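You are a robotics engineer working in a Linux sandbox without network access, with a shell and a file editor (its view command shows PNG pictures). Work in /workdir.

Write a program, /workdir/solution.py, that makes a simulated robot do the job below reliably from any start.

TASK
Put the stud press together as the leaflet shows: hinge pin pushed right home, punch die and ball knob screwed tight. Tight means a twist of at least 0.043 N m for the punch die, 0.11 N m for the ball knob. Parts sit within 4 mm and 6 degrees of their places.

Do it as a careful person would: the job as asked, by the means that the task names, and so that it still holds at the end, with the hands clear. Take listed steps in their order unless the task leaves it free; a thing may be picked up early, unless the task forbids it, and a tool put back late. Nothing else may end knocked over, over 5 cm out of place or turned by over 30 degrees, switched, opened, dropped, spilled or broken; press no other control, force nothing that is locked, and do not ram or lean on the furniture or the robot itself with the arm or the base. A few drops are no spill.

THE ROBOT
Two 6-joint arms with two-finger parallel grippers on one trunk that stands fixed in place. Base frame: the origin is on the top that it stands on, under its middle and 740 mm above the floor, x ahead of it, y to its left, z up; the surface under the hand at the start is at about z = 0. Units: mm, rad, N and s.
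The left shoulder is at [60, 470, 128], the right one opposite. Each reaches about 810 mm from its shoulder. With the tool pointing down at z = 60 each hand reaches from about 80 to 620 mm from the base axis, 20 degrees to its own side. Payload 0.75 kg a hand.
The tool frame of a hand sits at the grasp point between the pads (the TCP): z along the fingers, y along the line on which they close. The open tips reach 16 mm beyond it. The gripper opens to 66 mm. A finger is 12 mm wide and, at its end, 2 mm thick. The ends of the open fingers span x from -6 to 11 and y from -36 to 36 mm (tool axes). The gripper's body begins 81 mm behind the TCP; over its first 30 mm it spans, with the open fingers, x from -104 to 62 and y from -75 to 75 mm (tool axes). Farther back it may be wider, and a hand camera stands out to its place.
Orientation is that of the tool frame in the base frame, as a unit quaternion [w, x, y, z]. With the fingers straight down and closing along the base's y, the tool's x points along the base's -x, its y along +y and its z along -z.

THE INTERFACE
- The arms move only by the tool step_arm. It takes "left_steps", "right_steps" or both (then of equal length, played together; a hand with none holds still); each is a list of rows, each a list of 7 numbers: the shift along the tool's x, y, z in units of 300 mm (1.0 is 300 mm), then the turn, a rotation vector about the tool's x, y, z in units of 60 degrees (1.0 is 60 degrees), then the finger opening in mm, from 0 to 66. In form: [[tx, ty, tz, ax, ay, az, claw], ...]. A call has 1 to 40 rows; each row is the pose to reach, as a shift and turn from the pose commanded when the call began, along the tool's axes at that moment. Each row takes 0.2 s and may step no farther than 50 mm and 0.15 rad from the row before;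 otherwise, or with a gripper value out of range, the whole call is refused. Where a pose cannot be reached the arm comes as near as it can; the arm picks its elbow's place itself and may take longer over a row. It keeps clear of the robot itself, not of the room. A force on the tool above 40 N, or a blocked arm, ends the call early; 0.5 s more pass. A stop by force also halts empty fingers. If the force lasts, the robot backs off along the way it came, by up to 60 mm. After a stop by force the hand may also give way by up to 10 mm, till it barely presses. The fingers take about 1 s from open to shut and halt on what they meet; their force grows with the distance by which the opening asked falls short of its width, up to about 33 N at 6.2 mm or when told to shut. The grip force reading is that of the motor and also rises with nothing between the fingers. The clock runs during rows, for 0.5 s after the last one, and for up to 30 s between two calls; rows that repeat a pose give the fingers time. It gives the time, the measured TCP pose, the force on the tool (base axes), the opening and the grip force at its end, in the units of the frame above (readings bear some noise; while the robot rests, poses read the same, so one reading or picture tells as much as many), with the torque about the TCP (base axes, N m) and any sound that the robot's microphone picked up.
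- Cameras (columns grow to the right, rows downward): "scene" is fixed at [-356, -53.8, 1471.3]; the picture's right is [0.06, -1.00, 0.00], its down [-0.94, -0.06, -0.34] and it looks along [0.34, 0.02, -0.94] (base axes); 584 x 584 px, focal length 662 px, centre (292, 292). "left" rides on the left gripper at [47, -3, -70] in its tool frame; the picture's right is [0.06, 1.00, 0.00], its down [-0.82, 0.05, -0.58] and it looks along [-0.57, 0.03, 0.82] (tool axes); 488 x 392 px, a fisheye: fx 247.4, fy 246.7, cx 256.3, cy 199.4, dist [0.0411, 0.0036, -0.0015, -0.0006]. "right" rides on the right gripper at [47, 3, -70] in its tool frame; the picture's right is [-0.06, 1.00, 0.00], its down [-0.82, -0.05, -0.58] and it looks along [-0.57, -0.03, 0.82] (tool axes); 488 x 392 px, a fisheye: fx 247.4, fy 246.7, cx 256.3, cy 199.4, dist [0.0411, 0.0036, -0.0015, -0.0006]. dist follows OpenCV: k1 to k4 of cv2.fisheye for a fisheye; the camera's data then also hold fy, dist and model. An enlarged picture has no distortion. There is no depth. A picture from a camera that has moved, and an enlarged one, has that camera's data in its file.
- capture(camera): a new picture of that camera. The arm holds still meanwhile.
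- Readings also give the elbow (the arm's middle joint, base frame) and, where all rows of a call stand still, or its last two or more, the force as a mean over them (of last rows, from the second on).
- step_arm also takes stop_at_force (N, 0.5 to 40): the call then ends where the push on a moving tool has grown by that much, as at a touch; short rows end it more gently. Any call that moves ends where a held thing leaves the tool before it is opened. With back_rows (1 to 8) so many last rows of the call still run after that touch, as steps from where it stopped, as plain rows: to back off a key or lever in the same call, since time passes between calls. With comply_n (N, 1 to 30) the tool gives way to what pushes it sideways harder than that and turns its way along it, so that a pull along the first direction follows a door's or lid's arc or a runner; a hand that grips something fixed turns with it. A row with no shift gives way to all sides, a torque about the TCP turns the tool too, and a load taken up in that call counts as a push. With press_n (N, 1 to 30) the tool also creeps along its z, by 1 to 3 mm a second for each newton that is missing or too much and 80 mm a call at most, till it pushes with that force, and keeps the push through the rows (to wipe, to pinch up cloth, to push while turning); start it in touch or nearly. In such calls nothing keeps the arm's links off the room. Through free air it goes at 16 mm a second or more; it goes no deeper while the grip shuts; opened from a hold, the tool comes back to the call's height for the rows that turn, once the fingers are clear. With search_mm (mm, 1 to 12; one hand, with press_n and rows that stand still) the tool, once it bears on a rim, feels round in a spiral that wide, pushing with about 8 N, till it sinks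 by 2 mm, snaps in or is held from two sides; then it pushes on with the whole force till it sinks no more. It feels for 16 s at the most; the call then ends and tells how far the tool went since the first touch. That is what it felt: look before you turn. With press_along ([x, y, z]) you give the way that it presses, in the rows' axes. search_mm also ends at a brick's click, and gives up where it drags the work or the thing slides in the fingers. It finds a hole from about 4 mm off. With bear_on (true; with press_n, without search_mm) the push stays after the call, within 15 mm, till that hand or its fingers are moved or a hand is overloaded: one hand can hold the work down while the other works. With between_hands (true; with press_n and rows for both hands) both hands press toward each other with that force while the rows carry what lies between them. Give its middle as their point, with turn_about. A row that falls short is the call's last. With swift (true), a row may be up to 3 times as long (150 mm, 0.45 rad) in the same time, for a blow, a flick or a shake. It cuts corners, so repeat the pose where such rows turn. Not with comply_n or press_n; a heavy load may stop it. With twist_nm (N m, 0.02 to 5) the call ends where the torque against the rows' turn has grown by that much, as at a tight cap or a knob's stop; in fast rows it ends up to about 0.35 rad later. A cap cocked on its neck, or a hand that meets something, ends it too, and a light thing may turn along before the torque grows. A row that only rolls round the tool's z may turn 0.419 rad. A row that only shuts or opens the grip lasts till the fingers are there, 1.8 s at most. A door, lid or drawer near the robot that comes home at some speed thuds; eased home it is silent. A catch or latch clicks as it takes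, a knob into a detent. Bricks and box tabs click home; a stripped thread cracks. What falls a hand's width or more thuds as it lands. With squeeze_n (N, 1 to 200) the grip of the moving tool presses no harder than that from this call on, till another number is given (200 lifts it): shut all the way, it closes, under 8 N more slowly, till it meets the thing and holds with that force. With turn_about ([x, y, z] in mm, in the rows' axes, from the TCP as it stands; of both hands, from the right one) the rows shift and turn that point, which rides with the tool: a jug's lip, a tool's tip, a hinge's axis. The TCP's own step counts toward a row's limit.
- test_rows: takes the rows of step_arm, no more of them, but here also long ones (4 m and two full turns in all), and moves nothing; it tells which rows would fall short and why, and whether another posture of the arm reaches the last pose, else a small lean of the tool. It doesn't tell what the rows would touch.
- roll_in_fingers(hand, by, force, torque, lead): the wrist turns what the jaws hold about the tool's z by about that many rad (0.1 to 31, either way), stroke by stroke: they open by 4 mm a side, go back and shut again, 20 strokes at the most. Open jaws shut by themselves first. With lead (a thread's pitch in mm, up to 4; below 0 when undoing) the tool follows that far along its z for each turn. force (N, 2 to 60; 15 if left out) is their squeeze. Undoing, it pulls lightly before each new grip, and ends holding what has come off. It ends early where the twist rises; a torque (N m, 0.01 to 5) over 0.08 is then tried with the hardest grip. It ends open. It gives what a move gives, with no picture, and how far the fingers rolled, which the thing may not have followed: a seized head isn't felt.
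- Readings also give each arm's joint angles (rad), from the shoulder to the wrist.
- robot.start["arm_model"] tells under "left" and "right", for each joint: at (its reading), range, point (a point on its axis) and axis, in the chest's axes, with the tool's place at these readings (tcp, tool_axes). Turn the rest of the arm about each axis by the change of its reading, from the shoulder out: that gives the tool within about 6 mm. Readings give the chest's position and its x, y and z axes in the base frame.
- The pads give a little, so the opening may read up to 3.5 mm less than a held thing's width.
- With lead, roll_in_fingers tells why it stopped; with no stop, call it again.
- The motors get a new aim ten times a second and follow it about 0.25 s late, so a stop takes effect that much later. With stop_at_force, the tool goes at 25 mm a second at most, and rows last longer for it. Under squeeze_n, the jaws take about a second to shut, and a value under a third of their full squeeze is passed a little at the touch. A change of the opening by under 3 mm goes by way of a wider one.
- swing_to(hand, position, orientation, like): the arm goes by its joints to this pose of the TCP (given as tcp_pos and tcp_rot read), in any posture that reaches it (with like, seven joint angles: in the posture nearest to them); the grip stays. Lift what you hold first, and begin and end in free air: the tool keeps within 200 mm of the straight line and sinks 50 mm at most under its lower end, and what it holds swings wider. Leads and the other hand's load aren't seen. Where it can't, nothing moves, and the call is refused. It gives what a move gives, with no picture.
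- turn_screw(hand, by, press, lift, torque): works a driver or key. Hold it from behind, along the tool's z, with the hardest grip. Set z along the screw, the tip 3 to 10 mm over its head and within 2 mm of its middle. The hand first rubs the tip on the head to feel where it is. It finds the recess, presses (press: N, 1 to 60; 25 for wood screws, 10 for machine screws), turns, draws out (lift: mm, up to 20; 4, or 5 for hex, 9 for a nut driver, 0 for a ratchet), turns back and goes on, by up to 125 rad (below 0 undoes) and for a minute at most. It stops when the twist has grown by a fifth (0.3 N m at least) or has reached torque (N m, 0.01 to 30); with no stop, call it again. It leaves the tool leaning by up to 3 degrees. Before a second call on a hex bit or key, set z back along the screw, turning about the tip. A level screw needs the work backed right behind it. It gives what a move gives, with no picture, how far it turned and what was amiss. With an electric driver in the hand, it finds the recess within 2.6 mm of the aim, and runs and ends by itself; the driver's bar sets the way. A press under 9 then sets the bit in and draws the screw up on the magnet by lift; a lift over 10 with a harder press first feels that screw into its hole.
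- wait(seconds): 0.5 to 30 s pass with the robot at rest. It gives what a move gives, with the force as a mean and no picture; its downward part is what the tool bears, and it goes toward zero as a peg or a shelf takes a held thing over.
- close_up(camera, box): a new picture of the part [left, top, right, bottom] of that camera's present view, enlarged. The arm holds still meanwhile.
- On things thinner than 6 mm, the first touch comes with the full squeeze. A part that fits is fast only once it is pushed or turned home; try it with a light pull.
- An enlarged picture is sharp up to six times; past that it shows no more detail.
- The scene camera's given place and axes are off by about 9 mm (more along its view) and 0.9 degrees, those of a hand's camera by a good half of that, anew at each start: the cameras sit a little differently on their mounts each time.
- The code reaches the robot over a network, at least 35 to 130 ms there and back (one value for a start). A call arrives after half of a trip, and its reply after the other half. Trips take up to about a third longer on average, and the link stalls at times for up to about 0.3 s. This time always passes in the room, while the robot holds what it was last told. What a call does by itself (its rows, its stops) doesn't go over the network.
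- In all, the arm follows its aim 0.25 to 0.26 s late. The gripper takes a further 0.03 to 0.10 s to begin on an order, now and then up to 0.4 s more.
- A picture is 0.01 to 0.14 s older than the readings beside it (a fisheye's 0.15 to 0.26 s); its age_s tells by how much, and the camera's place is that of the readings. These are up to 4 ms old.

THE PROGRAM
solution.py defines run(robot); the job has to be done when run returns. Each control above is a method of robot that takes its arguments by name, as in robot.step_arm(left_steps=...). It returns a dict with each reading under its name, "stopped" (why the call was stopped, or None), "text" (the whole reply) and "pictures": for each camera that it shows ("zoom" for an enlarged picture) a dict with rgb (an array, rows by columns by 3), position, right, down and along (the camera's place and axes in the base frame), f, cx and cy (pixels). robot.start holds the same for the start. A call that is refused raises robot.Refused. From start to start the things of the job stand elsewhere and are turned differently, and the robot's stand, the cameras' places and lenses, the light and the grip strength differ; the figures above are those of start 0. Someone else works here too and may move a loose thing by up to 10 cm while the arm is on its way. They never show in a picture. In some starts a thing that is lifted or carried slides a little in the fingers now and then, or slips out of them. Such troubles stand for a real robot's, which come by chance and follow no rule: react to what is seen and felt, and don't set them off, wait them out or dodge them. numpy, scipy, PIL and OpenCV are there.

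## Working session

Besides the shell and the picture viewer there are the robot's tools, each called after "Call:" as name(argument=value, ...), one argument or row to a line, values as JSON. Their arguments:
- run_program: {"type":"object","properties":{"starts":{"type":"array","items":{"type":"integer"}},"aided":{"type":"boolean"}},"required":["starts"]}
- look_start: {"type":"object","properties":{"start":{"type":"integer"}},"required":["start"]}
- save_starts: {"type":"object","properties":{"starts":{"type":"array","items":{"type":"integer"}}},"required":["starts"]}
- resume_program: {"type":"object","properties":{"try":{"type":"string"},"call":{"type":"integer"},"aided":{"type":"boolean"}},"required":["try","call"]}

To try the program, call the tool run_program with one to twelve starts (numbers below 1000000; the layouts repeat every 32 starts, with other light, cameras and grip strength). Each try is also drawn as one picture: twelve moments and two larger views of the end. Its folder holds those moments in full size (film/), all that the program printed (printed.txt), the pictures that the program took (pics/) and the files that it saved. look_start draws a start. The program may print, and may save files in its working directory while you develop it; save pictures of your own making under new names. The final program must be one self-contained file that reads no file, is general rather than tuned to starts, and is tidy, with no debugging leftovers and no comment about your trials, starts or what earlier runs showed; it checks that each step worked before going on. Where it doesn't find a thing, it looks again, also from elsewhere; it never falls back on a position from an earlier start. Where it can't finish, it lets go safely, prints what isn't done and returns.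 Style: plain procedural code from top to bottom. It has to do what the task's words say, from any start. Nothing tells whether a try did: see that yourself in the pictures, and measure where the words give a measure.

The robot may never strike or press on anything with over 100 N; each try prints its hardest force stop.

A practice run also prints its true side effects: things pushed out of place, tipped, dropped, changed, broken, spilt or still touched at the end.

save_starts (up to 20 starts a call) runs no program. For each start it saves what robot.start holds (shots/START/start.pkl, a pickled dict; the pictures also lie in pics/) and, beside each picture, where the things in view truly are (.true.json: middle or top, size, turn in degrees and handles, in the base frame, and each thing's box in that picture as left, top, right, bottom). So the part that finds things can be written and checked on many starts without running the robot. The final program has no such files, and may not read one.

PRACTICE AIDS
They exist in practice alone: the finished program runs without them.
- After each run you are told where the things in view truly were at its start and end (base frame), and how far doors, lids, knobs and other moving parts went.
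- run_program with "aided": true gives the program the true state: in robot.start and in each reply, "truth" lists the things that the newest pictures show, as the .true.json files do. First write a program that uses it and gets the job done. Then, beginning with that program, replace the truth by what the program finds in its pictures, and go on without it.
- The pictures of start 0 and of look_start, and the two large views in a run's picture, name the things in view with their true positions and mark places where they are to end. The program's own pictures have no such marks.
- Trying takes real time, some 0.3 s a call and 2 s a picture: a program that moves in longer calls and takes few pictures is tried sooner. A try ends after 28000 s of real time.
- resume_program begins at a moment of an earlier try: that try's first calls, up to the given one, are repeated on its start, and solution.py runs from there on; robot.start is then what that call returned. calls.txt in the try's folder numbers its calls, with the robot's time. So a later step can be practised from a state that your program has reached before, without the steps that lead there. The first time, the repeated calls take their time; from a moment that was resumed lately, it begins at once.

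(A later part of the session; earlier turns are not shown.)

```bash
cd /workdir && ls && wc -l src/*.py && cat dev/all.py && cat dev/build.py
```

```text
dev
pics
runs
shots
solution.py
src
src_047
start0
   111 src/a_math.py
   106 src/b_arm.py
   171 src/c_shape.py
   198 src/d_image.py
   169 src/e_things.py
   280 src/f_motion.py
   245 src/g_sight.py
   343 src/h_search.py
   211 src/i_hold.py
   136 src/j_frame.py
   189 src/k_fetch.py
   444 src/l_steps.py
  2603 total
def run(robot): whole(robot)
import glob,sys
s=''.join(open(f).read() for f in sorted(glob.glob('/workdir/src/[a-z]_*.py')))
if len(sys.argv)>1: s+=''.join(open(f'/workdir/dev/{n}.py').read() for n in ['tools','harness']+sys.argv[1:])
compile(s,'solution.py','exec'); open('/workdir/solution.py','w').write(s); print(len(s.split('\n')),'lines')
```

```bash
cd /workdir && cat src/l_steps.py
```

```text
# ---------------------------------------------------------------- putting the parts in

# Where a tip is tried, in turn, round the spot at which the hole seems to be: along the fingers, and across them.
DITHER = [(0, 0), (0, 0), (1, 0), (-1, 0), (0, 0.7), (0, -0.7), (2, 0), (-2, 0), (1, 1), (-1, -1), (1, -1), (-1, 1)]

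# The sides, in the frame's axes, from which the knob is watched onto its stud.
KNOB_SIDES = unit([(-0.2, 0.95, 0.25), (-0.5, 0.1, 0.85)])


def tool_for(hand, place, gap=0.0):
    """The tool pose that has the held round part at its place, drawn back along its axis by the gap."""
    T = aimed(place[:3, 2], held_pose(hand)[:3, 0], place[:3, 3])
    return T @ shift(0, 0, gap) @ inv(arms[hand].grip)


def gap_left(hand):
    """How far the held part still has to go."""
    return off_place(arms[hand].held, held_pose(hand))[1]


def bring(hand, gap):
    """Carries the held part to a gap before its place, spun so that the hand has room for the rest of the way.

    With the knob, the wrist arrives wound back, ready to screw.
    """
    arm = arms[hand]
    tools, cost = rate_place(hand, arm.held, arm.grip, arm.width, (gap, *PARTS[arm.held].gaps))
    if arm.held == "knob":
        cost += 5 * np.abs(rough_joints(hand, tools[:, 0])[:, 5] + 2.4)
    arm.way_out = tools[go_to_best(hand, tools[:, 0], cost), 0]


def hover(hand, place, gap, within=0.5):
    """Holds the round part a gap before its place, right on the axis."""
    settle(hand, tool_for(hand, place, gap), within, 5, 1 - 0.7 * np.abs(place[:3, 2]), arms[hand].grip)


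def post_watch(hand, mouth, elevations):
    """Puts the other hand's camera where it sees the held part go in at the mouth, across this hand's line of sight."""
    points = mouth + np.outer([2, 6, 12, 20], place_of(arms[hand].held)[:3, 2])
    go_and_see(other(hand), points, (130, 190), elevations, [arms[hand].held], [dict(hand=hand, q=arms[hand].q)], 80)


def watch_knob(side):
    """Puts the left hand's camera where it sees the stud from this side."""
    points = apply(place_of("knob"), np.outer([-30, -12, -4, 4, 12], EZ))
    go_and_see("left", points, (140, 200), (5, 70), ["knob", "lever"], side=world["frame"][:3, :3] @ side)


def pictures_of(hand, sight):
    """Enlarged pictures of the ball `sight`, from the cameras that show best how the held part goes in."""
    if arms[hand].held != "knob":
        return [zoom(side, *sight) for side in ([hand] if arms[hand].held == "pin" else HANDS)]
    first = zoom("left", *sight)
    watch_knob(KNOB_SIDES[np.argmin(KNOB_SIDES @ ((camera_pose(first)[:3, 3] - sight[0]) @ world["frame"][:3, :3]))])
    return [first, zoom("left", *sight)]


def line_up(hand, gap, sight):
    """Holds the round part a gap before its place, as the cameras see it. Returns the place to aim at.

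    While the ram is above the spring, it is aimed at the spring's middle.
    """
    arm = arms[hand]
    for _ in range(3):
        views, place = pictures_of(hand, sight), place_of(arm.held)
        anchors = gauge(hand, views)
        if arm.held == "ram" and gap > 85:
            place[:2, 3] = follow_spring(views, anchors)
        miss = offset(held_pose(hand), tool_for(hand, place, gap) @ arm.grip)
        hover(hand, place, gap)
        if norm(np.cross(miss[:3], place[:3, 2])) < 2.5 and norm(miss[3:]) < 0.04:
            break
    return place


def follow_spring(views, anchors):
    """Where the spring's middle stands now."""
    doubt = np.diag([3, 3, 0.3, 0.003, 0.003, 0.01]) ** 2
    world["spring"], share = home_in("spring", views, [world["spring"]], grid(5, 0.8), doubt, *anchors)
    if share < 0.3 or off_place("spring", world["spring"])[0] > 7:
        forget("spring")
        raise Setback("the spring has left its place")
    return world["spring"][:2, 3]


def gap_seen(hand, sight):
    """How far the held part still has to go, as the cameras see it, where the thing that it goes on may give way."""
    arm = arms[hand]
    grips = arm.grip, arm.sure_grip
    gauge(hand, pictures_of(hand, sight))
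    gap = gap_left(hand)
    arm.grip, arm.sure_grip = grips
    return gap


def thread_in(hand, mouth, depth, sight):
    """Gets the held part's tip into the hole that it meets at the gap `mouth`, trying until it goes in."""
    name = arms[hand].held
    for x, y in DITHER:
        place = line_up(hand, mouth + 4, sight)
        if x or y:
            sideways = aimed(place[:3, 2], tool_pose(hand)[:3, 2])[:3, :2]
            place = moved(place, *sideways @ (1.5 * x if name == "pin" else x, y))
            hover(hand, place, mouth + 4)
        slide(hand, tool_for(hand, place, mouth - depth), 2)
        if gap_left(hand) < mouth - 2.2 and (name != "knob" or gap_seen(hand, sight) < mouth - 1.8):
            return
        slide(hand, moved(tool_pose(hand), *(mouth + 5 - gap_left(hand)) * place[:3, 2]), 2.5, lean=True)
    raise Setback(f"the {name} does not go in")


def feed(hand, gaps):
    """Moves the held part on along its axis, and makes sure that it follows."""
    for gap in gaps:
        slide(hand, tool_for(hand, place_of(arms[hand].held), gap), 2.5)
        if gap_left(hand) > gap + 5:
            raise Setback(f"the {arms[hand].held} sticks")


def confirm(name, short=2.5):
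    """Looks whether a part that was let go sits at its place."""
    locate(name)
    if not in_place(name, short):
        raise Setback(f"the {name} does not sit right")


def screw_home(hand, start, squeeze, twist, lead, plenty):
    """Turns what is between the fingers clockwise, stroke by stroke from the tool pose `start`, until it is tight.

    It is tight when it has met the twist again and again, or when it has been given more turn (`plenty`, in rad)
    than its thread can take and slips between the pads. The hand follows by `lead` mm a turn.
    """
    arm, firm = arms[hand], 0
    holding, arm.held, arm.way_out = arm.held, None, back(start, 40)
    for _ in range(24):
        if not holding:
            roll(hand, rough_joints(hand, start)[5] - arm.q[5])
            settle(hand, start, 1.0, 3)
            set_fingers(hand, 0, lean=True, squeeze_n=squeeze)
        if arm.gap < arm.wide - 24:
            raise Setback("there is nothing to turn between the fingers")
        before, holding = arm.q[5], False
        met = "torque" in (roll(hand, 2.7 - before, 0.1, twist_nm=twist)["stopped"] or "")
        turned = arm.q[5] - before
        open_up(hand)
        firm, plenty = (firm + 1 + (turned < 0.9)) * met, plenty - turned
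        if firm >= 4 or plenty < 0:
            return
        start = back(start, -lead * turned / (2 * np.pi))
    raise Setback("the thread does not come tight")


def fit_cup():
    hand, mouth = fetch("cup"), apply(world["frame"], ANVIL_TOP * EZ)
    bring(hand, 24)
    post_watch(hand, mouth, (5, 35))
    thread_in(hand, 15, 6, (mouth + 8 * EZ, 38))
    feed(hand, (4, -0.5))
    let_go(hand)
    confirm("cup")


def fit_spring():
    hand, mouth = fetch("spring"), place_of("spring")[:3, 3]
    bring(hand, 18)
    post_watch(hand, mouth, (35, 55))
    line_up(hand, 6, (mouth + 12 * EZ, 40))
    slide(hand, tool_for(hand, place_of("spring"), -1.5), 2.5)
    let_go(hand)
    confirm("spring")


def fit_ram():
    hand, seat = fetch("ram"), place_of("spring")[:3, 3]
    bring(hand, 108)
    post_watch(hand, seat + 30 * EZ, (28, 48))
    thread_in(hand, 87.7, 4.5, (seat + 44 * EZ, 50))
    slide(hand, moved(tool_pose(hand), z=68 - gap_left(hand)), 2)
    slide(hand, tool_for(hand, place_of("ram"), 64), 2)
    thread_in(hand, 57.7, 4.5, (seat + 20 * EZ, 50))
    feed(hand, (44, 30, 15, 0))
    let_go(hand)
    note_frame(world["frame"])
    confirm("ram")


def ram_lift(hand):
    """How far the ram stands above its place, as the hand over it sees it."""
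    T = place_of("ram")
    view = zoom(hand, apply(T, (0, 0, 80)), 45)
    doubt = np.diag([0.5, 0.5, 4, 0.004, 0.004, 0.03]) ** 2
    seen, _ = home_in("ram", [view], [T], np.outer(np.arange(-2, 13, 0.8), EZ), doubt, *anchored([view], "frame"))
    return seen[2, 3] - T[2, 3]


def fit_punch():
    """One hand holds the punch die up into the ram; the other turns the ram down onto it."""
    place, engaged = place_of("punch"), in_place("punch", 6)
    if engaged:
        hand = PARTS["punch"].hand
        take(hand, "punch", *stage("punch"))
    else:
        hand = fetch("punch")
        bring(hand, 16)
        post_watch(hand, place[:3, 3] - 8.5 * EZ, (5, 35))
        line_up(hand, 13, (place[:3, 3] - 14 * EZ, 38))
    turner = other(hand)
    tools = world["ram"] @ SPINS @ back(across(92, 0), 6)
    cost = rate_poses(turner, approach(tools), surroundings(turner, ["ram"]), 40, want=8, need=0.5)
    tool, _ = last_look(turner, "ram", tools[np.argmin(cost + np.abs(rough_joints(turner, tools)[:, 5]))], 40)
    if not engaged:
        slide(hand, tool_for(hand, place, 4), 2)
        hover(hand, place, 4)
        for radius in (1.2, 2, 2.8, 3.6, None):
            if ram_lift(turner) < 2.5:
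                break
            if radius is None:
                raise Setback("the punch does not go in")
            circle(hand, tool_for(hand, place, 4), EZ, radius)
    slide(hand, moved(tool_pose(hand), z=gap_left(hand) + 1), 2)
    arms[turner].wide, arms[turner].way_out = 40, back(tool, 45)
    reach_in(turner, moved(tool, z=2))
    arms[hand].held, arms[hand].way_out = None, back(tool_pose(hand), 40)
    world["punch"] = place
    start = moved(tool, z=2) @ turn(EZ, -2.6 - arms[turner].q[5])
    screw_home(turner, start, 200, 0.12, 0, 30)
    withdraw(turner)
    let_go(hand)
    confirm("punch", 0.8)


def watch_lever(side, elevations):
    """A picture from the left hand, from this side, of the held lever's eye and of the hinge."""
    hinge = apply(world["frame"], HINGE)
    if side is not None:
        points = apply(world["frame"], HINGE + [[0, 0, 15], [0, 0, 25], [20, 0, 25], [-14, 0, 8]])
        go_and_see("left", points, (140, 200), elevations, ["lever"], side=world["frame"][:3, :3] @ side)
    return zoom("left", [hinge + 10 * EZ, apply(held_pose("right"), (85, 0, 0))], 30)


def slot_lever(hand, place):
    """Gets the held lever's eye down between the cheeks, dipping it by a turn of the wrist."""
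    arm = arms[hand]
    bring(hand, 50)
    slide(hand, moved(place, z=28) @ inv(arm.grip), 8)
    settle(hand, moved(place, z=27) @ inv(arm.grip), 1.5, 3, pivot=arm.grip)
    gauge(hand, [watch_lever(EY, (5, 35)), watch_lever((-0.8, 0, 0.6), (20, 60))])
    for aside in (0, 0, 0.4, -0.4, 0, 0.8, -0.8, 0.2, -0.2, 1.2, -1.2):
        above = moved(place @ shift(0, 0, aside), z=27) @ inv(arm.grip)
        settle(hand, above, 0.3, 6, 0.15 + 0.85 * np.abs(place[:3, 2]), arm.grip)
        tool = tool_pose(hand)
        dip = -12.5 / np.cross(tool[:3, 2], (held_pose(hand) - tool)[:3, 3])[2]
        roll(hand, dip, 0.03)
        if held_pose(hand)[2, 3] < place[2, 3] + 18.5 and abs(arm.torque @ tool[:3, 2]) < 0.3:
            slide(hand, moved(place, z=1) @ inv(arm.grip), 2, pivot=arm.grip)
            if gap_left(hand) < 6:
                return
            slide(hand, above, 3, lean=True, pivot=arm.grip)
        else:
            roll(hand, -dip, 0.05)
        gauge(hand, [watch_lever(None, None)])
    raise Setback("the lever does not go between the cheeks")


def work_pin_in(hand):
    """Pushes the held pin on, too lightly to tip the frame, and twists it to and fro so that it does not bind."""
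    place, beat, goal = place_of("pin"), np.arange(1, 33), arms[hand].goal
    twists = place @ turn(EZ, 0.14 * np.sin(beat * np.pi / 4)) @ inv(place)
    aims = [pushing(hand, tool, -4 * place[:3, 2], tool[:3, 3]) for tool in twists @ tool_for(hand, place, gap_left(hand) - 2)]
    drive(hand, goal + (aims - goal) * np.minimum(beat / 4, 1)[:, None], lean=True)


def run_pin_through(holder, pinner, place):
    """Works the pin through the lever's eye and the far cheek. Where it stalls, the eye is led round in a circle."""
    for radius in (1.5, 1.5, 1.5, 2.5, 2.5, 3.5, 3.5, 4.5, 2.5, 2.5):
        gap = gap_left(pinner)
        if gap > 5:
            work_pin_in(pinner)
        if gap < 12:
            return
        if gap_left(pinner) > gap - 2:
            circle(holder, place @ inv(arms[holder].grip), place[:3, 2], radius)
    raise Setback("the pin does not go through the lever")


def fit_lever():
    """One hand holds the lever between the cheeks; the other runs the hinge pin through them."""
    locate("pin")
    pin_tool, pin_grasp = stage("pin")
    holder, pinner = fetch("lever"), PARTS["pin"].hand
    place, hinge = place_of("lever") @ turn(EZ, 2 * DEG), apply(world["frame"], HINGE)
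    slot_lever(holder, place)
    take(pinner, "pin", pin_tool, pin_grasp)
    lift(pinner)
    for side in (EY, None, None):
        gauge(holder, [watch_lever(side, (0, 25))])
        miss = norm((held_pose(holder) - place)[:3, 3] @ place[:3, :2])
        settle(holder, place @ inv(arms[holder].grip), 0.6, 5, pivot=arms[holder].grip)
        if miss < 1.5:
            break
    bring(pinner, 55)
    thread_in(pinner, 38.6, 9, (hinge + 28 * place_of("pin")[:3, 2], 48))
    run_pin_through(holder, pinner, place)
    let_go(pinner)
    let_go(holder)
    confirm("lever")


def fit_pin():
    """Pushes the hinge pin right home with the shut fingertips."""
    hand, place = PARTS["pin"].hand, place_of("pin")
    for push in (8, 11, 14, None):
        if in_place("pin", 0.8):
            return
        if push is None or not in_place("pin", 26):
            raise Setback("the pin is not home")
        tools = (place @ shift(0, 0, 56.2) @ SPINS[:, None] @ across(0, [0, 15, -15]) @ shift(0, 0, -16)).reshape(-1, 4, 4)
        ways = np.stack([moved(tools, *gap * place[:3, 2]) for gap in (35, 0)], 1)
        cost = rate_poses(hand, ways, surroundings(hand, ["pin"]), 0, want=10, need=0)
        arms[hand].way_out, tool = ways[go_to_best(hand, ways[:, 0], cost, opening=0)]
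        near = moved(tool, *(off_place("pin", world["pin"])[1] + 6) * place[:3, 2])
        slide(hand, near, 6)
        settle(hand, near, 1.0, 3)
        slide(hand, moved(tool, *-push * place[:3, 2]), 2)
        withdraw(hand)
        world["pin"] = place
        locate("pin")


def show_hole(hand):
    """Shows the held knob to the other hand's camera and notes where its hole is. Tells how far that is off the tool's axis."""
    arm, watcher = arms[hand], other(hand)
    poses = aimed(unit((0.2, 1, 0.35)), -EZ, (300, -130, 340)) @ SPINS
    go_to_best(hand, poses, rate_poses(hand, poses[:, None], surroundings(hand), load=load_of(hand)))
    T = held_pose(hand)
    go_and_see(watcher, [T[:3, 3] + 16 * tool_pose(hand)[:3, 2]], (130, 170), (5, 40), ["knob"], side=tool_pose(hand)[:3, 2])
    view = zoom(watcher, T[:3, 3], 32)
    shifts = grid(10, 1, facing(camera_pose(view), T[:3, 3]))
    seen, _ = home_in("knob", [view], [T], shifts, np.diag([4, 4, 4, 0.002, 0.002, 0.002]) ** 2, slack=0.1)
    hole = find_hole(view, seen[:3, 3], tool_pose(hand)[:3, 1])
    hole = tool_pose(hand)[:3, 1] if hole is None else hole
    arm.grip = arm.sure_grip = inv(tool_pose(hand)) @ aimed(-hole, T[:3, 0], T[:3, 3])
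    return angle_between(hole, tool_pose(hand)[:3, 2])


def knob_stroke(hand, point):
    """The tool pose, at this point and along the stud, from which a long stroke starts with the fingers level."""
    tools = aimed(-place_of("knob")[:3, 2], np.array([EZ, -EZ]), point)
    wrist = rough_joints(hand, tools)[:, 5]
    return tools[np.argmin(np.where(wrist > -2.9, wrist, np.inf))]


def fit_knob():
    hand, place = PARTS["knob"].hand, place_of("knob")
    if in_place("knob", 10):
        park(other(hand))
        start, _ = last_look(hand, "knob", knob_stroke(hand, world["knob"][:3, 3] + 3 * place[:3, 2]), 46)
        arms[hand].wide, arms[hand].way_out = 46, back(start, 45)
        reach_in(hand, start)
    else:
        fetch("knob")
        if show_hole(hand) > 9 * DEG:
            raise Setback("the knob's hole points aside")
        bring(hand, 40)
        slide(hand, tool_for(hand, place, 21), 5)
        watch_knob(KNOB_SIDES[0])
        thread_in(hand, 11.3, 8, (apply(place, (0, 0, -2)), 45))
        arms[hand].wide, world["knob"] = 46, place
        start = knob_stroke(hand, tool_for(hand, place, 6.5)[:3, 3])
    screw_home(hand, start, PARTS["knob"].squeeze, 0.14, 1.0, 56)
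    withdraw(hand)
    confirm("knob", 4)


# ---------------------------------------------------------------- the job

STEPS = {"cup": fit_cup, "spring": fit_spring, "ram": fit_ram, "punch": fit_punch, "lever": fit_lever, "pin": fit_pin,
         "knob": fit_knob}
SIDES = {"left": (["die tray", "cup", "spring", "ram", "punch", "pin"], (150, 230, 0)),
         "right": (["lever tray", "lever", "knob"], (130, -210, 0))}


def look_round():
    """Finds the frame, learns the arms' errors from it, and finds all the other things."""
    if "leaflet" not in world:
        park("right")
        find_frame("left")
        for hand in HANDS:
            study_frame(hand, 6)
            park(hand)
        find_leaflet()
    for hand, (names, centre) in SIDES.items():
        names = [name for name in names if name not in world and (name not in mislaid or "tray" in name)]
        if names:
            seek(hand, names, np.array(centre))


def assemble():
    """Does whatever is left of the job."""
    look_round()
    if not mounted:
        set_frame()
    for name, step in STEPS.items():
        if name not in mounted:
            locate(name)
            if name in ("punch", "knob") or not in_place(name, 0.8 if name == "pin" else 2.5):
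                step()
            mounted.append(name)
            note_frame(world["frame"])
    mounted.remove("pin")
    locate("pin")
    fit_pin()
    mounted.append("pin")


def run(robot):
    link.robot = robot
    take_readings(robot.start)
    for hand in HANDS:
        as_view(hand, robot.start["pictures"][hand])
    finish(robot)


def finish(robot):
    for attempt in range(16):
        try:
            if attempt:
                clear_hands()
                if "leaflet" in world:
                    refind_frame("left", world["frame"])
            assemble()
            clear_hands()
            print("The stud press is put together.")
            return
        except (Setback, robot.Refused) as trouble:
            print("Setback:", trouble)
    try:
        clear_hands()
    except (Setback, robot.Refused) as trouble:
        print("Setback:", trouble)
    print("Not done:", ", ".join(name for name in STEPS if name not in mounted))
```

```bash
cd /workdir && cat dev/harness.py && cat dev/tools.py && cat dev/sh.sh && cat dev/core.py
```

```text
import sys,traceback
DEV=SimpleNamespace(n=0,t=0,truth={},last=None,t0=time.time(),depth=0,cps=0)
def fm(x):
    if isinstance(x,(float,np.floating)): return round(float(x),2)
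    if isinstance(x,np.ndarray): return x.round(1).tolist() if x.size<8 else 'at'+str(x[:3,3].round(1).tolist()) if x.shape==(4,4) else f'<{x.shape}>'
    if isinstance(x,(list,tuple)): return [fm(y) for y in x] if len(x)<14 else '<list>'
    if isinstance(x,dict): return '<d>'
    if isinstance(x,SimpleNamespace): return '<g>'
    if isinstance(x,np.bool_): return bool(x)
    return x
def log(*a):
    with open('log.txt','a') as f: print(f'[{DEV.n} {DEV.t:.0f}s]'+' '*DEV.depth,*[fm(x) for x in a],file=f)
NAMES={'stud press frame':'frame','cup die':'cup','return spring':'spring','press lever':'lever','hinge pin':'pin','punch die':'punch','ball knob':'knob','stud press leaflet':'leaflet'}
def _note(r):
    for t in r.get('truth') or []: DEV.truth[NAMES.get(t['name'],t['name'])]=t
    if 't' in r: DEV.t=r['t']
    DEV.last=r
def extra(r): return [l for l in r['text'].split('\n') if l and not l.strip().startswith(('stops so far','left_','right_','chest','t:','left joints','right joints'))]
class Proxy:
    def __init__(s,r): s.r=r; s.start=r.start; s.Refused=r.Refused; _note(r.start)
    def __getattr__(s,k):
        def f(**kw):
            if DEV.t>DEV.max_t: raise Abort('out of time')
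            DEV.n+=1
            try: r=getattr(s.r,k)(**kw)
            except s.Refused as e: log('REFUSED',k,e,chain()); raise
            _note(r)
            if 'left_tcp_pos' in r:
                with open('moves.pkl','ab') as f: pickle.dump((DEV.n,k,kw,{a:b for a,b in r.items() if a not in('pictures','truth','text')}),f)
            if k not in('capture','close_up') and (extra(r) or r.get('stopped')): log('   >',k,str({a:b for a,b in kw.items() if 'steps' not in a}),r.get('stopped'),str([x for x in extra(r) if not r.get('stopped') or r['stopped'][:30] not in x]))
            return r
        return f
def chain(): return '>'.join(f.name for f in traceback.extract_stack() if f.name in globals() and f.name not in('run','finish','assemble','chain','g'))
class Abort(BaseException): pass
DEV.max_setbacks=4; DEV.max_t=2300; DEV.setbacks=0
def _sb(s,m):
    Exception.__init__(s,m); log('!!! SETBACK',m,chain()); DEV.setbacks+=1
    if DEV.setbacks>=DEV.max_setbacks: raise Abort('too many setbacks')
Setback.__init__=_sb
_as_view=as_view
def as_view(hand,picture):
    v=_as_view(hand,picture); v['n']=DEV.n
    os.makedirs('views',exist_ok=True)
    pickle.dump(dict(v,rgb=picture['rgb'],truth=dict(DEV.truth),world=dict(world),arms={h:dict(vars(a)) for h,a in arms.items()}),open(f'views/{DEV.n:04d}.pkl','wb'))
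    return v
def checkpoint(tag,**more):
    pickle.dump(dict(n=DEV.n,arms={h:vars(a) for h,a in arms.items()},world=world,survey=vars(survey),truth=DEV.truth,more=more,mounted=list(mounted),mislaid=mislaid),open(f'cp_{tag}.pkl','wb')); log('CHECKPOINT',tag,'call',DEV.n,'real',round(time.time()-DEV.t0),'cpu',round(time.process_time()))
def restore(path):
    d=pickle.load(open(path,'rb')); DEV.n=d['n']; DEV.truth=d['truth']
    for h in HANDS: vars(arms[h]).update(d['arms'][h])
    world.clear(); world.update(d['world']); vars(survey).update(d['survey']); mounted[:]=d.get('mounted',[]); mislaid.update(d.get('mislaid',{}))
    return d['more']
def st(h,tag='',ref=None):
    a=arms[h]; T=tool_pose(h); F=world['frame']
    log(tag,h[0],'tcp(frame)',apply(inv(F),T[:3,3]).round(1),'lag',(offset(T,tool_pose(h,a.goal))*[1,1,1,57,57,57]).round(1),'F',(a.force@F[:3,:3]).round(1),'T',(a.torque@F[:3,:3]).round(2),'gap',a.gap,a.squeeze)
def true_frame():
    t=DEV.truth['frame']; return standing(*t['centre'][:2],0,(t['yaw']-90)*DEG)@inv(FRAME_MIDDLE)
def start(robot,cp=None):
    link.robot=Proxy(robot)
    if 'left_tcp_pos' in robot.start: take_readings(robot.start)
    S=pickle.load(open(os.path.dirname(cp)+'/lens.pkl','rb')) if cp else {h:{k:v for k,v in robot.start['pictures'][h].items() if k!='rgb'} for h in HANDS}
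    DEV.lens=S; pickle.dump(S,open('lens.pkl','wb'))
    if cp:
        m=restore(cp)
        if "left_tcp_pos" in robot.start: take_readings(robot.start)
        return m
    for h in HANDS: as_view(h,robot.start['pictures'][h])
def report(h):
    log(h,'offs',(arms[h].errors[JOINT_LINKS]*57.3).round(2),'mount',(arms[h].errors[-6:]*[1,1,1,57,57,57]).round(1),'frame err',(offset(true_frame(),world['frame'])[[0,1,5]]*[1,1,57]).round(1) if 'frame' in DEV.truth else '',str([(round(float(s['share']),2),round(float(s['misfit']),1)) for s in survey.sightings if s['hand']==h]))
def tr(n):
    if n not in DEV.truth or 'frame' not in DEV.truth: return ''
    t=DEV.truth[n]; return f"TRUE {t['centre']} in frame {apply(inv(true_frame()),t['centre']).round(1).tolist()} yaw {t['yaw']} tilt {t['tilt']}"
def rel(*names):
    link.robot.capture(camera='scene')
    for n in names: log('   ',n,tr(n))
def held(h):
    a=arms[h]
    if not a.held: return ''
    o=off_place(a.held,held_pose(h)); return f"{a.held} aside {o[0]:.1f} gap {o[1]:.1f} tilt {o[2]/DEG:.1f} lag {(offset(tool_pose(h),tool_pose(h,a.goal))[:3]@world['frame'][:3,:3]).round(1)} fingers {a.gap}"
def traced(name,after=lambda r,*a,**k: r,enter=False):
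    f=globals()[name]
    def g(*a,**k):
        if enter: log('>>',name,*[x for x in a if not isinstance(x,(np.ndarray,SimpleNamespace)) or getattr(x,'size',99)<4]); DEV.depth+=1
        try: r=f(*a,**k)
        finally: DEV.depth-=enter
        if after: log(name,after(r,*a,**k))
        return r
    globals()[name]=g
    for k_,v in STEPS.items():
        if v is f: STEPS[k_]=g
def where(n):
    if n not in world: return None
    o=off_place(n,world[n]) if n in PLACES else (99,0,0)
    return (apply(world[n],MODELS[n]['middle']),'z',world[n][:3,2].round(2).tolist(),f'aside {o[0]:.1f} gap {o[1]:.1f} tilt {o[2]/DEG:.1f}' if o[0]<25 else '',tr(n))
traced('spot',lambda r,n,*a,**k:str((n,[(round(float(x[1]),2),round(float(x[2]),2),apply(x[3],MODELS[n]['middle']).round().tolist()) for x in r[:2]])))
traced('look_closely',lambda r,n,*a:(n,r,where(n)))
traced('inspect',lambda r,n,*a:(n,r,where(n)))
traced('still_there',lambda r,n,*a:(n,r))
traced('search_frame',lambda r,*a:(r,round(float(survey.sightings[-1]['share']),2) if r else '',(world['frame']@PIVOT)[:2,3] if r else '',azimuth(world['frame'][:3,0])/DEG if r else ''))
traced('choose_grasp',lambda r,n,T:(n,r[0],(r[2].price,r[2].opening,'tool z',r[1][:3,2]) if r[2] else ''))
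traced('plan_frame',lambda r:(r[0],r[1]/DEG,r[2]))
traced('take',lambda r,h,*a:(arms[h].gap,arms[h].squeeze),True)
traced('gauge',lambda r,h,*a,**k:held(h))
traced('hover',lambda r,h,*a,**k:held(h))
traced('feed',lambda r,h,*a,**k:held(h))
traced('work_pin_in',lambda r,h,*a,**k:held(h))
traced('thread_in',lambda r,h,*a,**k:held(h),True)
traced('slot_lever',lambda r,h,*a,**k:held(h),True)
traced('roll',lambda r,h,a,*b,**k:(h,a,'q5',arms[h].q[5],'T',float(arms[h].torque@tool_pose(h)[:3,2]),'gap',arms[h].gap,arms[h].squeeze,'tcp',apply(inv(world['frame']),tool_pose(h)[:3,3])))
traced('gap_seen'); traced('ram_lift'); traced('show_hole',lambda r,h:r/DEG); traced('circle',lambda r,h,t,a,rad:(h,rad))
traced('find_hole',lambda r,*a:None if r is None else r.round(2).tolist())
for _n in 'make_room seek set_frame drag_frame turn_frame restage put_down locate screw_home clear_hands let_go bring fit_cup fit_spring fit_ram fit_punch fit_lever fit_pin fit_knob'.split(): traced(_n,None,True)
def checkpointed(name,tag):
    f=globals()[name]
    def g(*a,**k):
        r=f(*a,**k); DEV.cps+=1; checkpoint(tag(*a)); return r
    globals()[name]=g
_look_round=look_round
def look_round():
    first='leaflet' not in world; _look_round()
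    if first: report('left'); report('right'); checkpoint('seen')
checkpointed('set_frame',lambda:'frame')
_note_frame=note_frame
def note_frame(T):
    _note_frame(T)
    if sys._getframe(1).f_code.co_name=='assemble': checkpoint(mounted[-1])
_home_in=home_in
def home_in(name,views,guesses,shifts,doubt,cameras=None,slack=1.0):
    T,sh=_home_in(name,views,guesses,shifts,doubt,cameras,slack)
    if len(views)<=2:
        log('     fit',name,[v['n'] for v in views],round(float(sh),2),'moved',(offset(guesses[0],T)*[1,1,1,57,57,57]).round(1))
        os.makedirs('fits',exist_ok=True)
        for v,c in zip(views,cameras or [camera_pose(v) for v in views]): cv2.imwrite(f'fits/{v["n"]:04d}_{name}.jpg',draw(v,c,[(MODELS[name],T)],1,scr=screens(v,[name])))
    return T,sh
_settle=settle
def settle(hand,target,within=0.8,tries=6,weights=(1,1,1),pivot=np.eye(4)):
    n=DEV.n; m0=offset(tool_pose(hand)@pivot,target@pivot); r=_settle(hand,target,within,tries,weights,pivot); m=offset(tool_pose(hand)@pivot,target@pivot)
    with open('settle.txt','a') as f: print(n,hand[0],within,tries,DEV.n-n,r,round(norm(m0[:3]*weights),1),round(norm(m[:3]*weights),1),arms[hand].drag.round(2),file=f)
    return r
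def whole(robot,cp=None):
    start(robot,cp)
    try: finish(robot)
    except Abort as e: log('ABORT',str(e)); print('ABORT',e); DEV.max_t=1e9
    except Exception: log(traceback.format_exc()); print(traceback.format_exc()[-300:])
    log('END',mounted,'real',round(time.time()-DEV.t0),'cpu',round(time.process_time())); rel(*PLACES)
import pickle,os,time
np.set_printoptions(precision=2,suppress=True,linewidth=170)
def draw(view,camera,items,sc=1,found=True,scr=()):
    im=np.clip(view['rgb'],0,255).astype(np.uint8)[...,::-1].copy(); im=cv2.resize(im,None,fx=sc,fy=sc,interpolation=cv2.INTER_CUBIC)
    for model,T in items:
        P,_,_=contour(model,apply(inv(T),camera[:3,3])); uv=project(view,apply(inv(camera)@T,P))
        if found:
            m,r,s,e=edge_terms(view,camera,model,T,3,scr)
            for u in e[s>0.15]: cv2.circle(im,tuple(np.round(((u+.5)*sc-.5)*8).astype(int)),6,(0,255,0),-1,cv2.LINE_AA,3)
        for u in uv[in_picture(view,uv)]: cv2.circle(im,tuple(np.round(((u+.5)*sc-.5)*8).astype(int)),5,(0,0,255),-1,cv2.LINE_AA,3)
    return im
def sheet(ims,cols,fn='/tmp/m.png'):
    h=max(i.shape[0] for i in ims); w=max(i.shape[1] for i in ims); W=np.zeros((h*((len(ims)+cols-1)//cols),w*cols,3),np.uint8)
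    for k,i in enumerate(ims): W[k//cols*h:k//cols*h+i.shape[0],k%cols*w:k%cols*w+i.shape[1]]=i
    cv2.imwrite(fn,W)
def toview(pic): return dict(rgb=cv2.GaussianBlur(pic['rgb'].astype(np.float32),(0,0),0.6),lens={k:v for k,v in pic.items() if k!='rgb'})
def campose(pic): return pose(np.stack([pic['right'],pic['down'],pic['along']],1),pic['position'])
def rect(view,C,O,U,V,ur,vr,sc=4,grid=10):
    u=np.arange(ur[0],ur[1],1/sc); v=np.arange(vr[1],vr[0],-1/sc); uu,vv=np.meshgrid(u,v)
    X=np.array(O)+uu[...,None]*np.array(U)+vv[...,None]*np.array(V)
    m=project(view,apply(inv(C),X)).astype(np.float32); im=cv2.remap(np.clip(view['rgb'],0,255).astype(np.uint8)[...,::-1].copy(),m,None,cv2.INTER_CUBIC)
    o=im.copy()
    for g in range(int(np.ceil(ur[0]/grid))*grid,int(ur[1]),grid):
        x=int((g-ur[0])*sc); cv2.line(o,(x,0),(x,9999),(0,255,255),1)
        if g%(2*grid)==0: [cv2.putText(i,str(g),(x+2,12),0,0.4,(0,0,255),1) for i in (im,o)]
    for g in range(int(np.ceil(vr[0]/grid))*grid,int(vr[1]),grid):
        y=int((vr[1]-g)*sc); cv2.line(o,(0,y),(9999,y),(0,255,255),1)
        if g%(2*grid)==0: [cv2.putText(i,str(g),(2,y-2),0,0.4,(0,0,255),1) for i in (im,o)]
    return cv2.addWeighted(im,0.75,o,0.25,0)
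#!/bin/bash
# sh.sh run from to [grep -v pattern]
P="${4:-  fit \|spot\|hover}"
grep -v "$P" /workdir/runs/$1/log.txt | grep -v 'None ..stops so far' | cut -c1-${W:-210} | awk -v a=$2 -v b=$3 '{n=substr($1,2)+0; if(n>=a&&n<=b)print}'
import glob,pickle,sys,time,os,json
for _f in sorted(glob.glob('/workdir/src/[a-z]_*.py')): exec(compile(open(_f).read(),_f,'exec'))
exec(open('/workdir/dev/tools.py').read())
def load(run,n=None,state=True):
    if n is None: return [load(run,int(f[-8:-4]),False) for f in sorted(glob.glob(f'/workdir/runs/{run}/views/*.pkl'))]
    v=pickle.load(open(f'/workdir/runs/{run}/views/{n:04d}.pkl','rb')); v['raw']=v['rgb']; v['rgb']=balanced(v['rgb'],list(v['arms'][v['hand']].get('greens',[])))
    if state: setstate(v)
    return v
def setstate(v):
    for h in HANDS: vars(arms[h]).update(v['arms'][h])
    world.clear(); world.update(v['world'])
def setcp(run,tag):
    d=pickle.load(open(f'/workdir/runs/{run}/cp_{tag}.pkl','rb'))
    for h in HANDS: vars(arms[h]).update(d['arms'][h])
    world.clear(); world.update(d['world']); vars(survey).update(d['survey']); mounted[:]=d.get('mounted',[])
    if 'job' in globals(): vars(job).update(d['job'])
    if int(run[:3])<=15:
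        for g in survey.sightings: g['pose']=g['pose']@shift(0,0,-1.8)
        adjust()
    return d
def tframe(v): t=v['truth']['frame']; return standing(*t['centre'][:2],0,(t['yaw']-90)*DEG)@inv(FRAME_MIDDLE)
def label(im,t): cv2.putText(im,str(t),(4,16),0,0.55,(0,255,255),2); return im
def logged(run):
    V={v['n']:v for v in load(run)}; out={}
    for l in open(f'/workdir/runs/{run}/log.txt'):
        w=l.split()
        if len(w)>3 and w[3]=='sweep': out.setdefault(w[2],[]).append(V[int(w[0][1:])])
        if len(w)>3 and w[2]=='close': out.setdefault(w[3],[]).append(V[int(w[0][1:])])
    return out
def pic(v,sc=1,t=''): return label(cv2.resize(np.clip(v['rgb'],0,255).astype(np.uint8)[...,::-1].copy(),None,fx=sc,fy=sc,interpolation=cv2.INTER_AREA),t)
```

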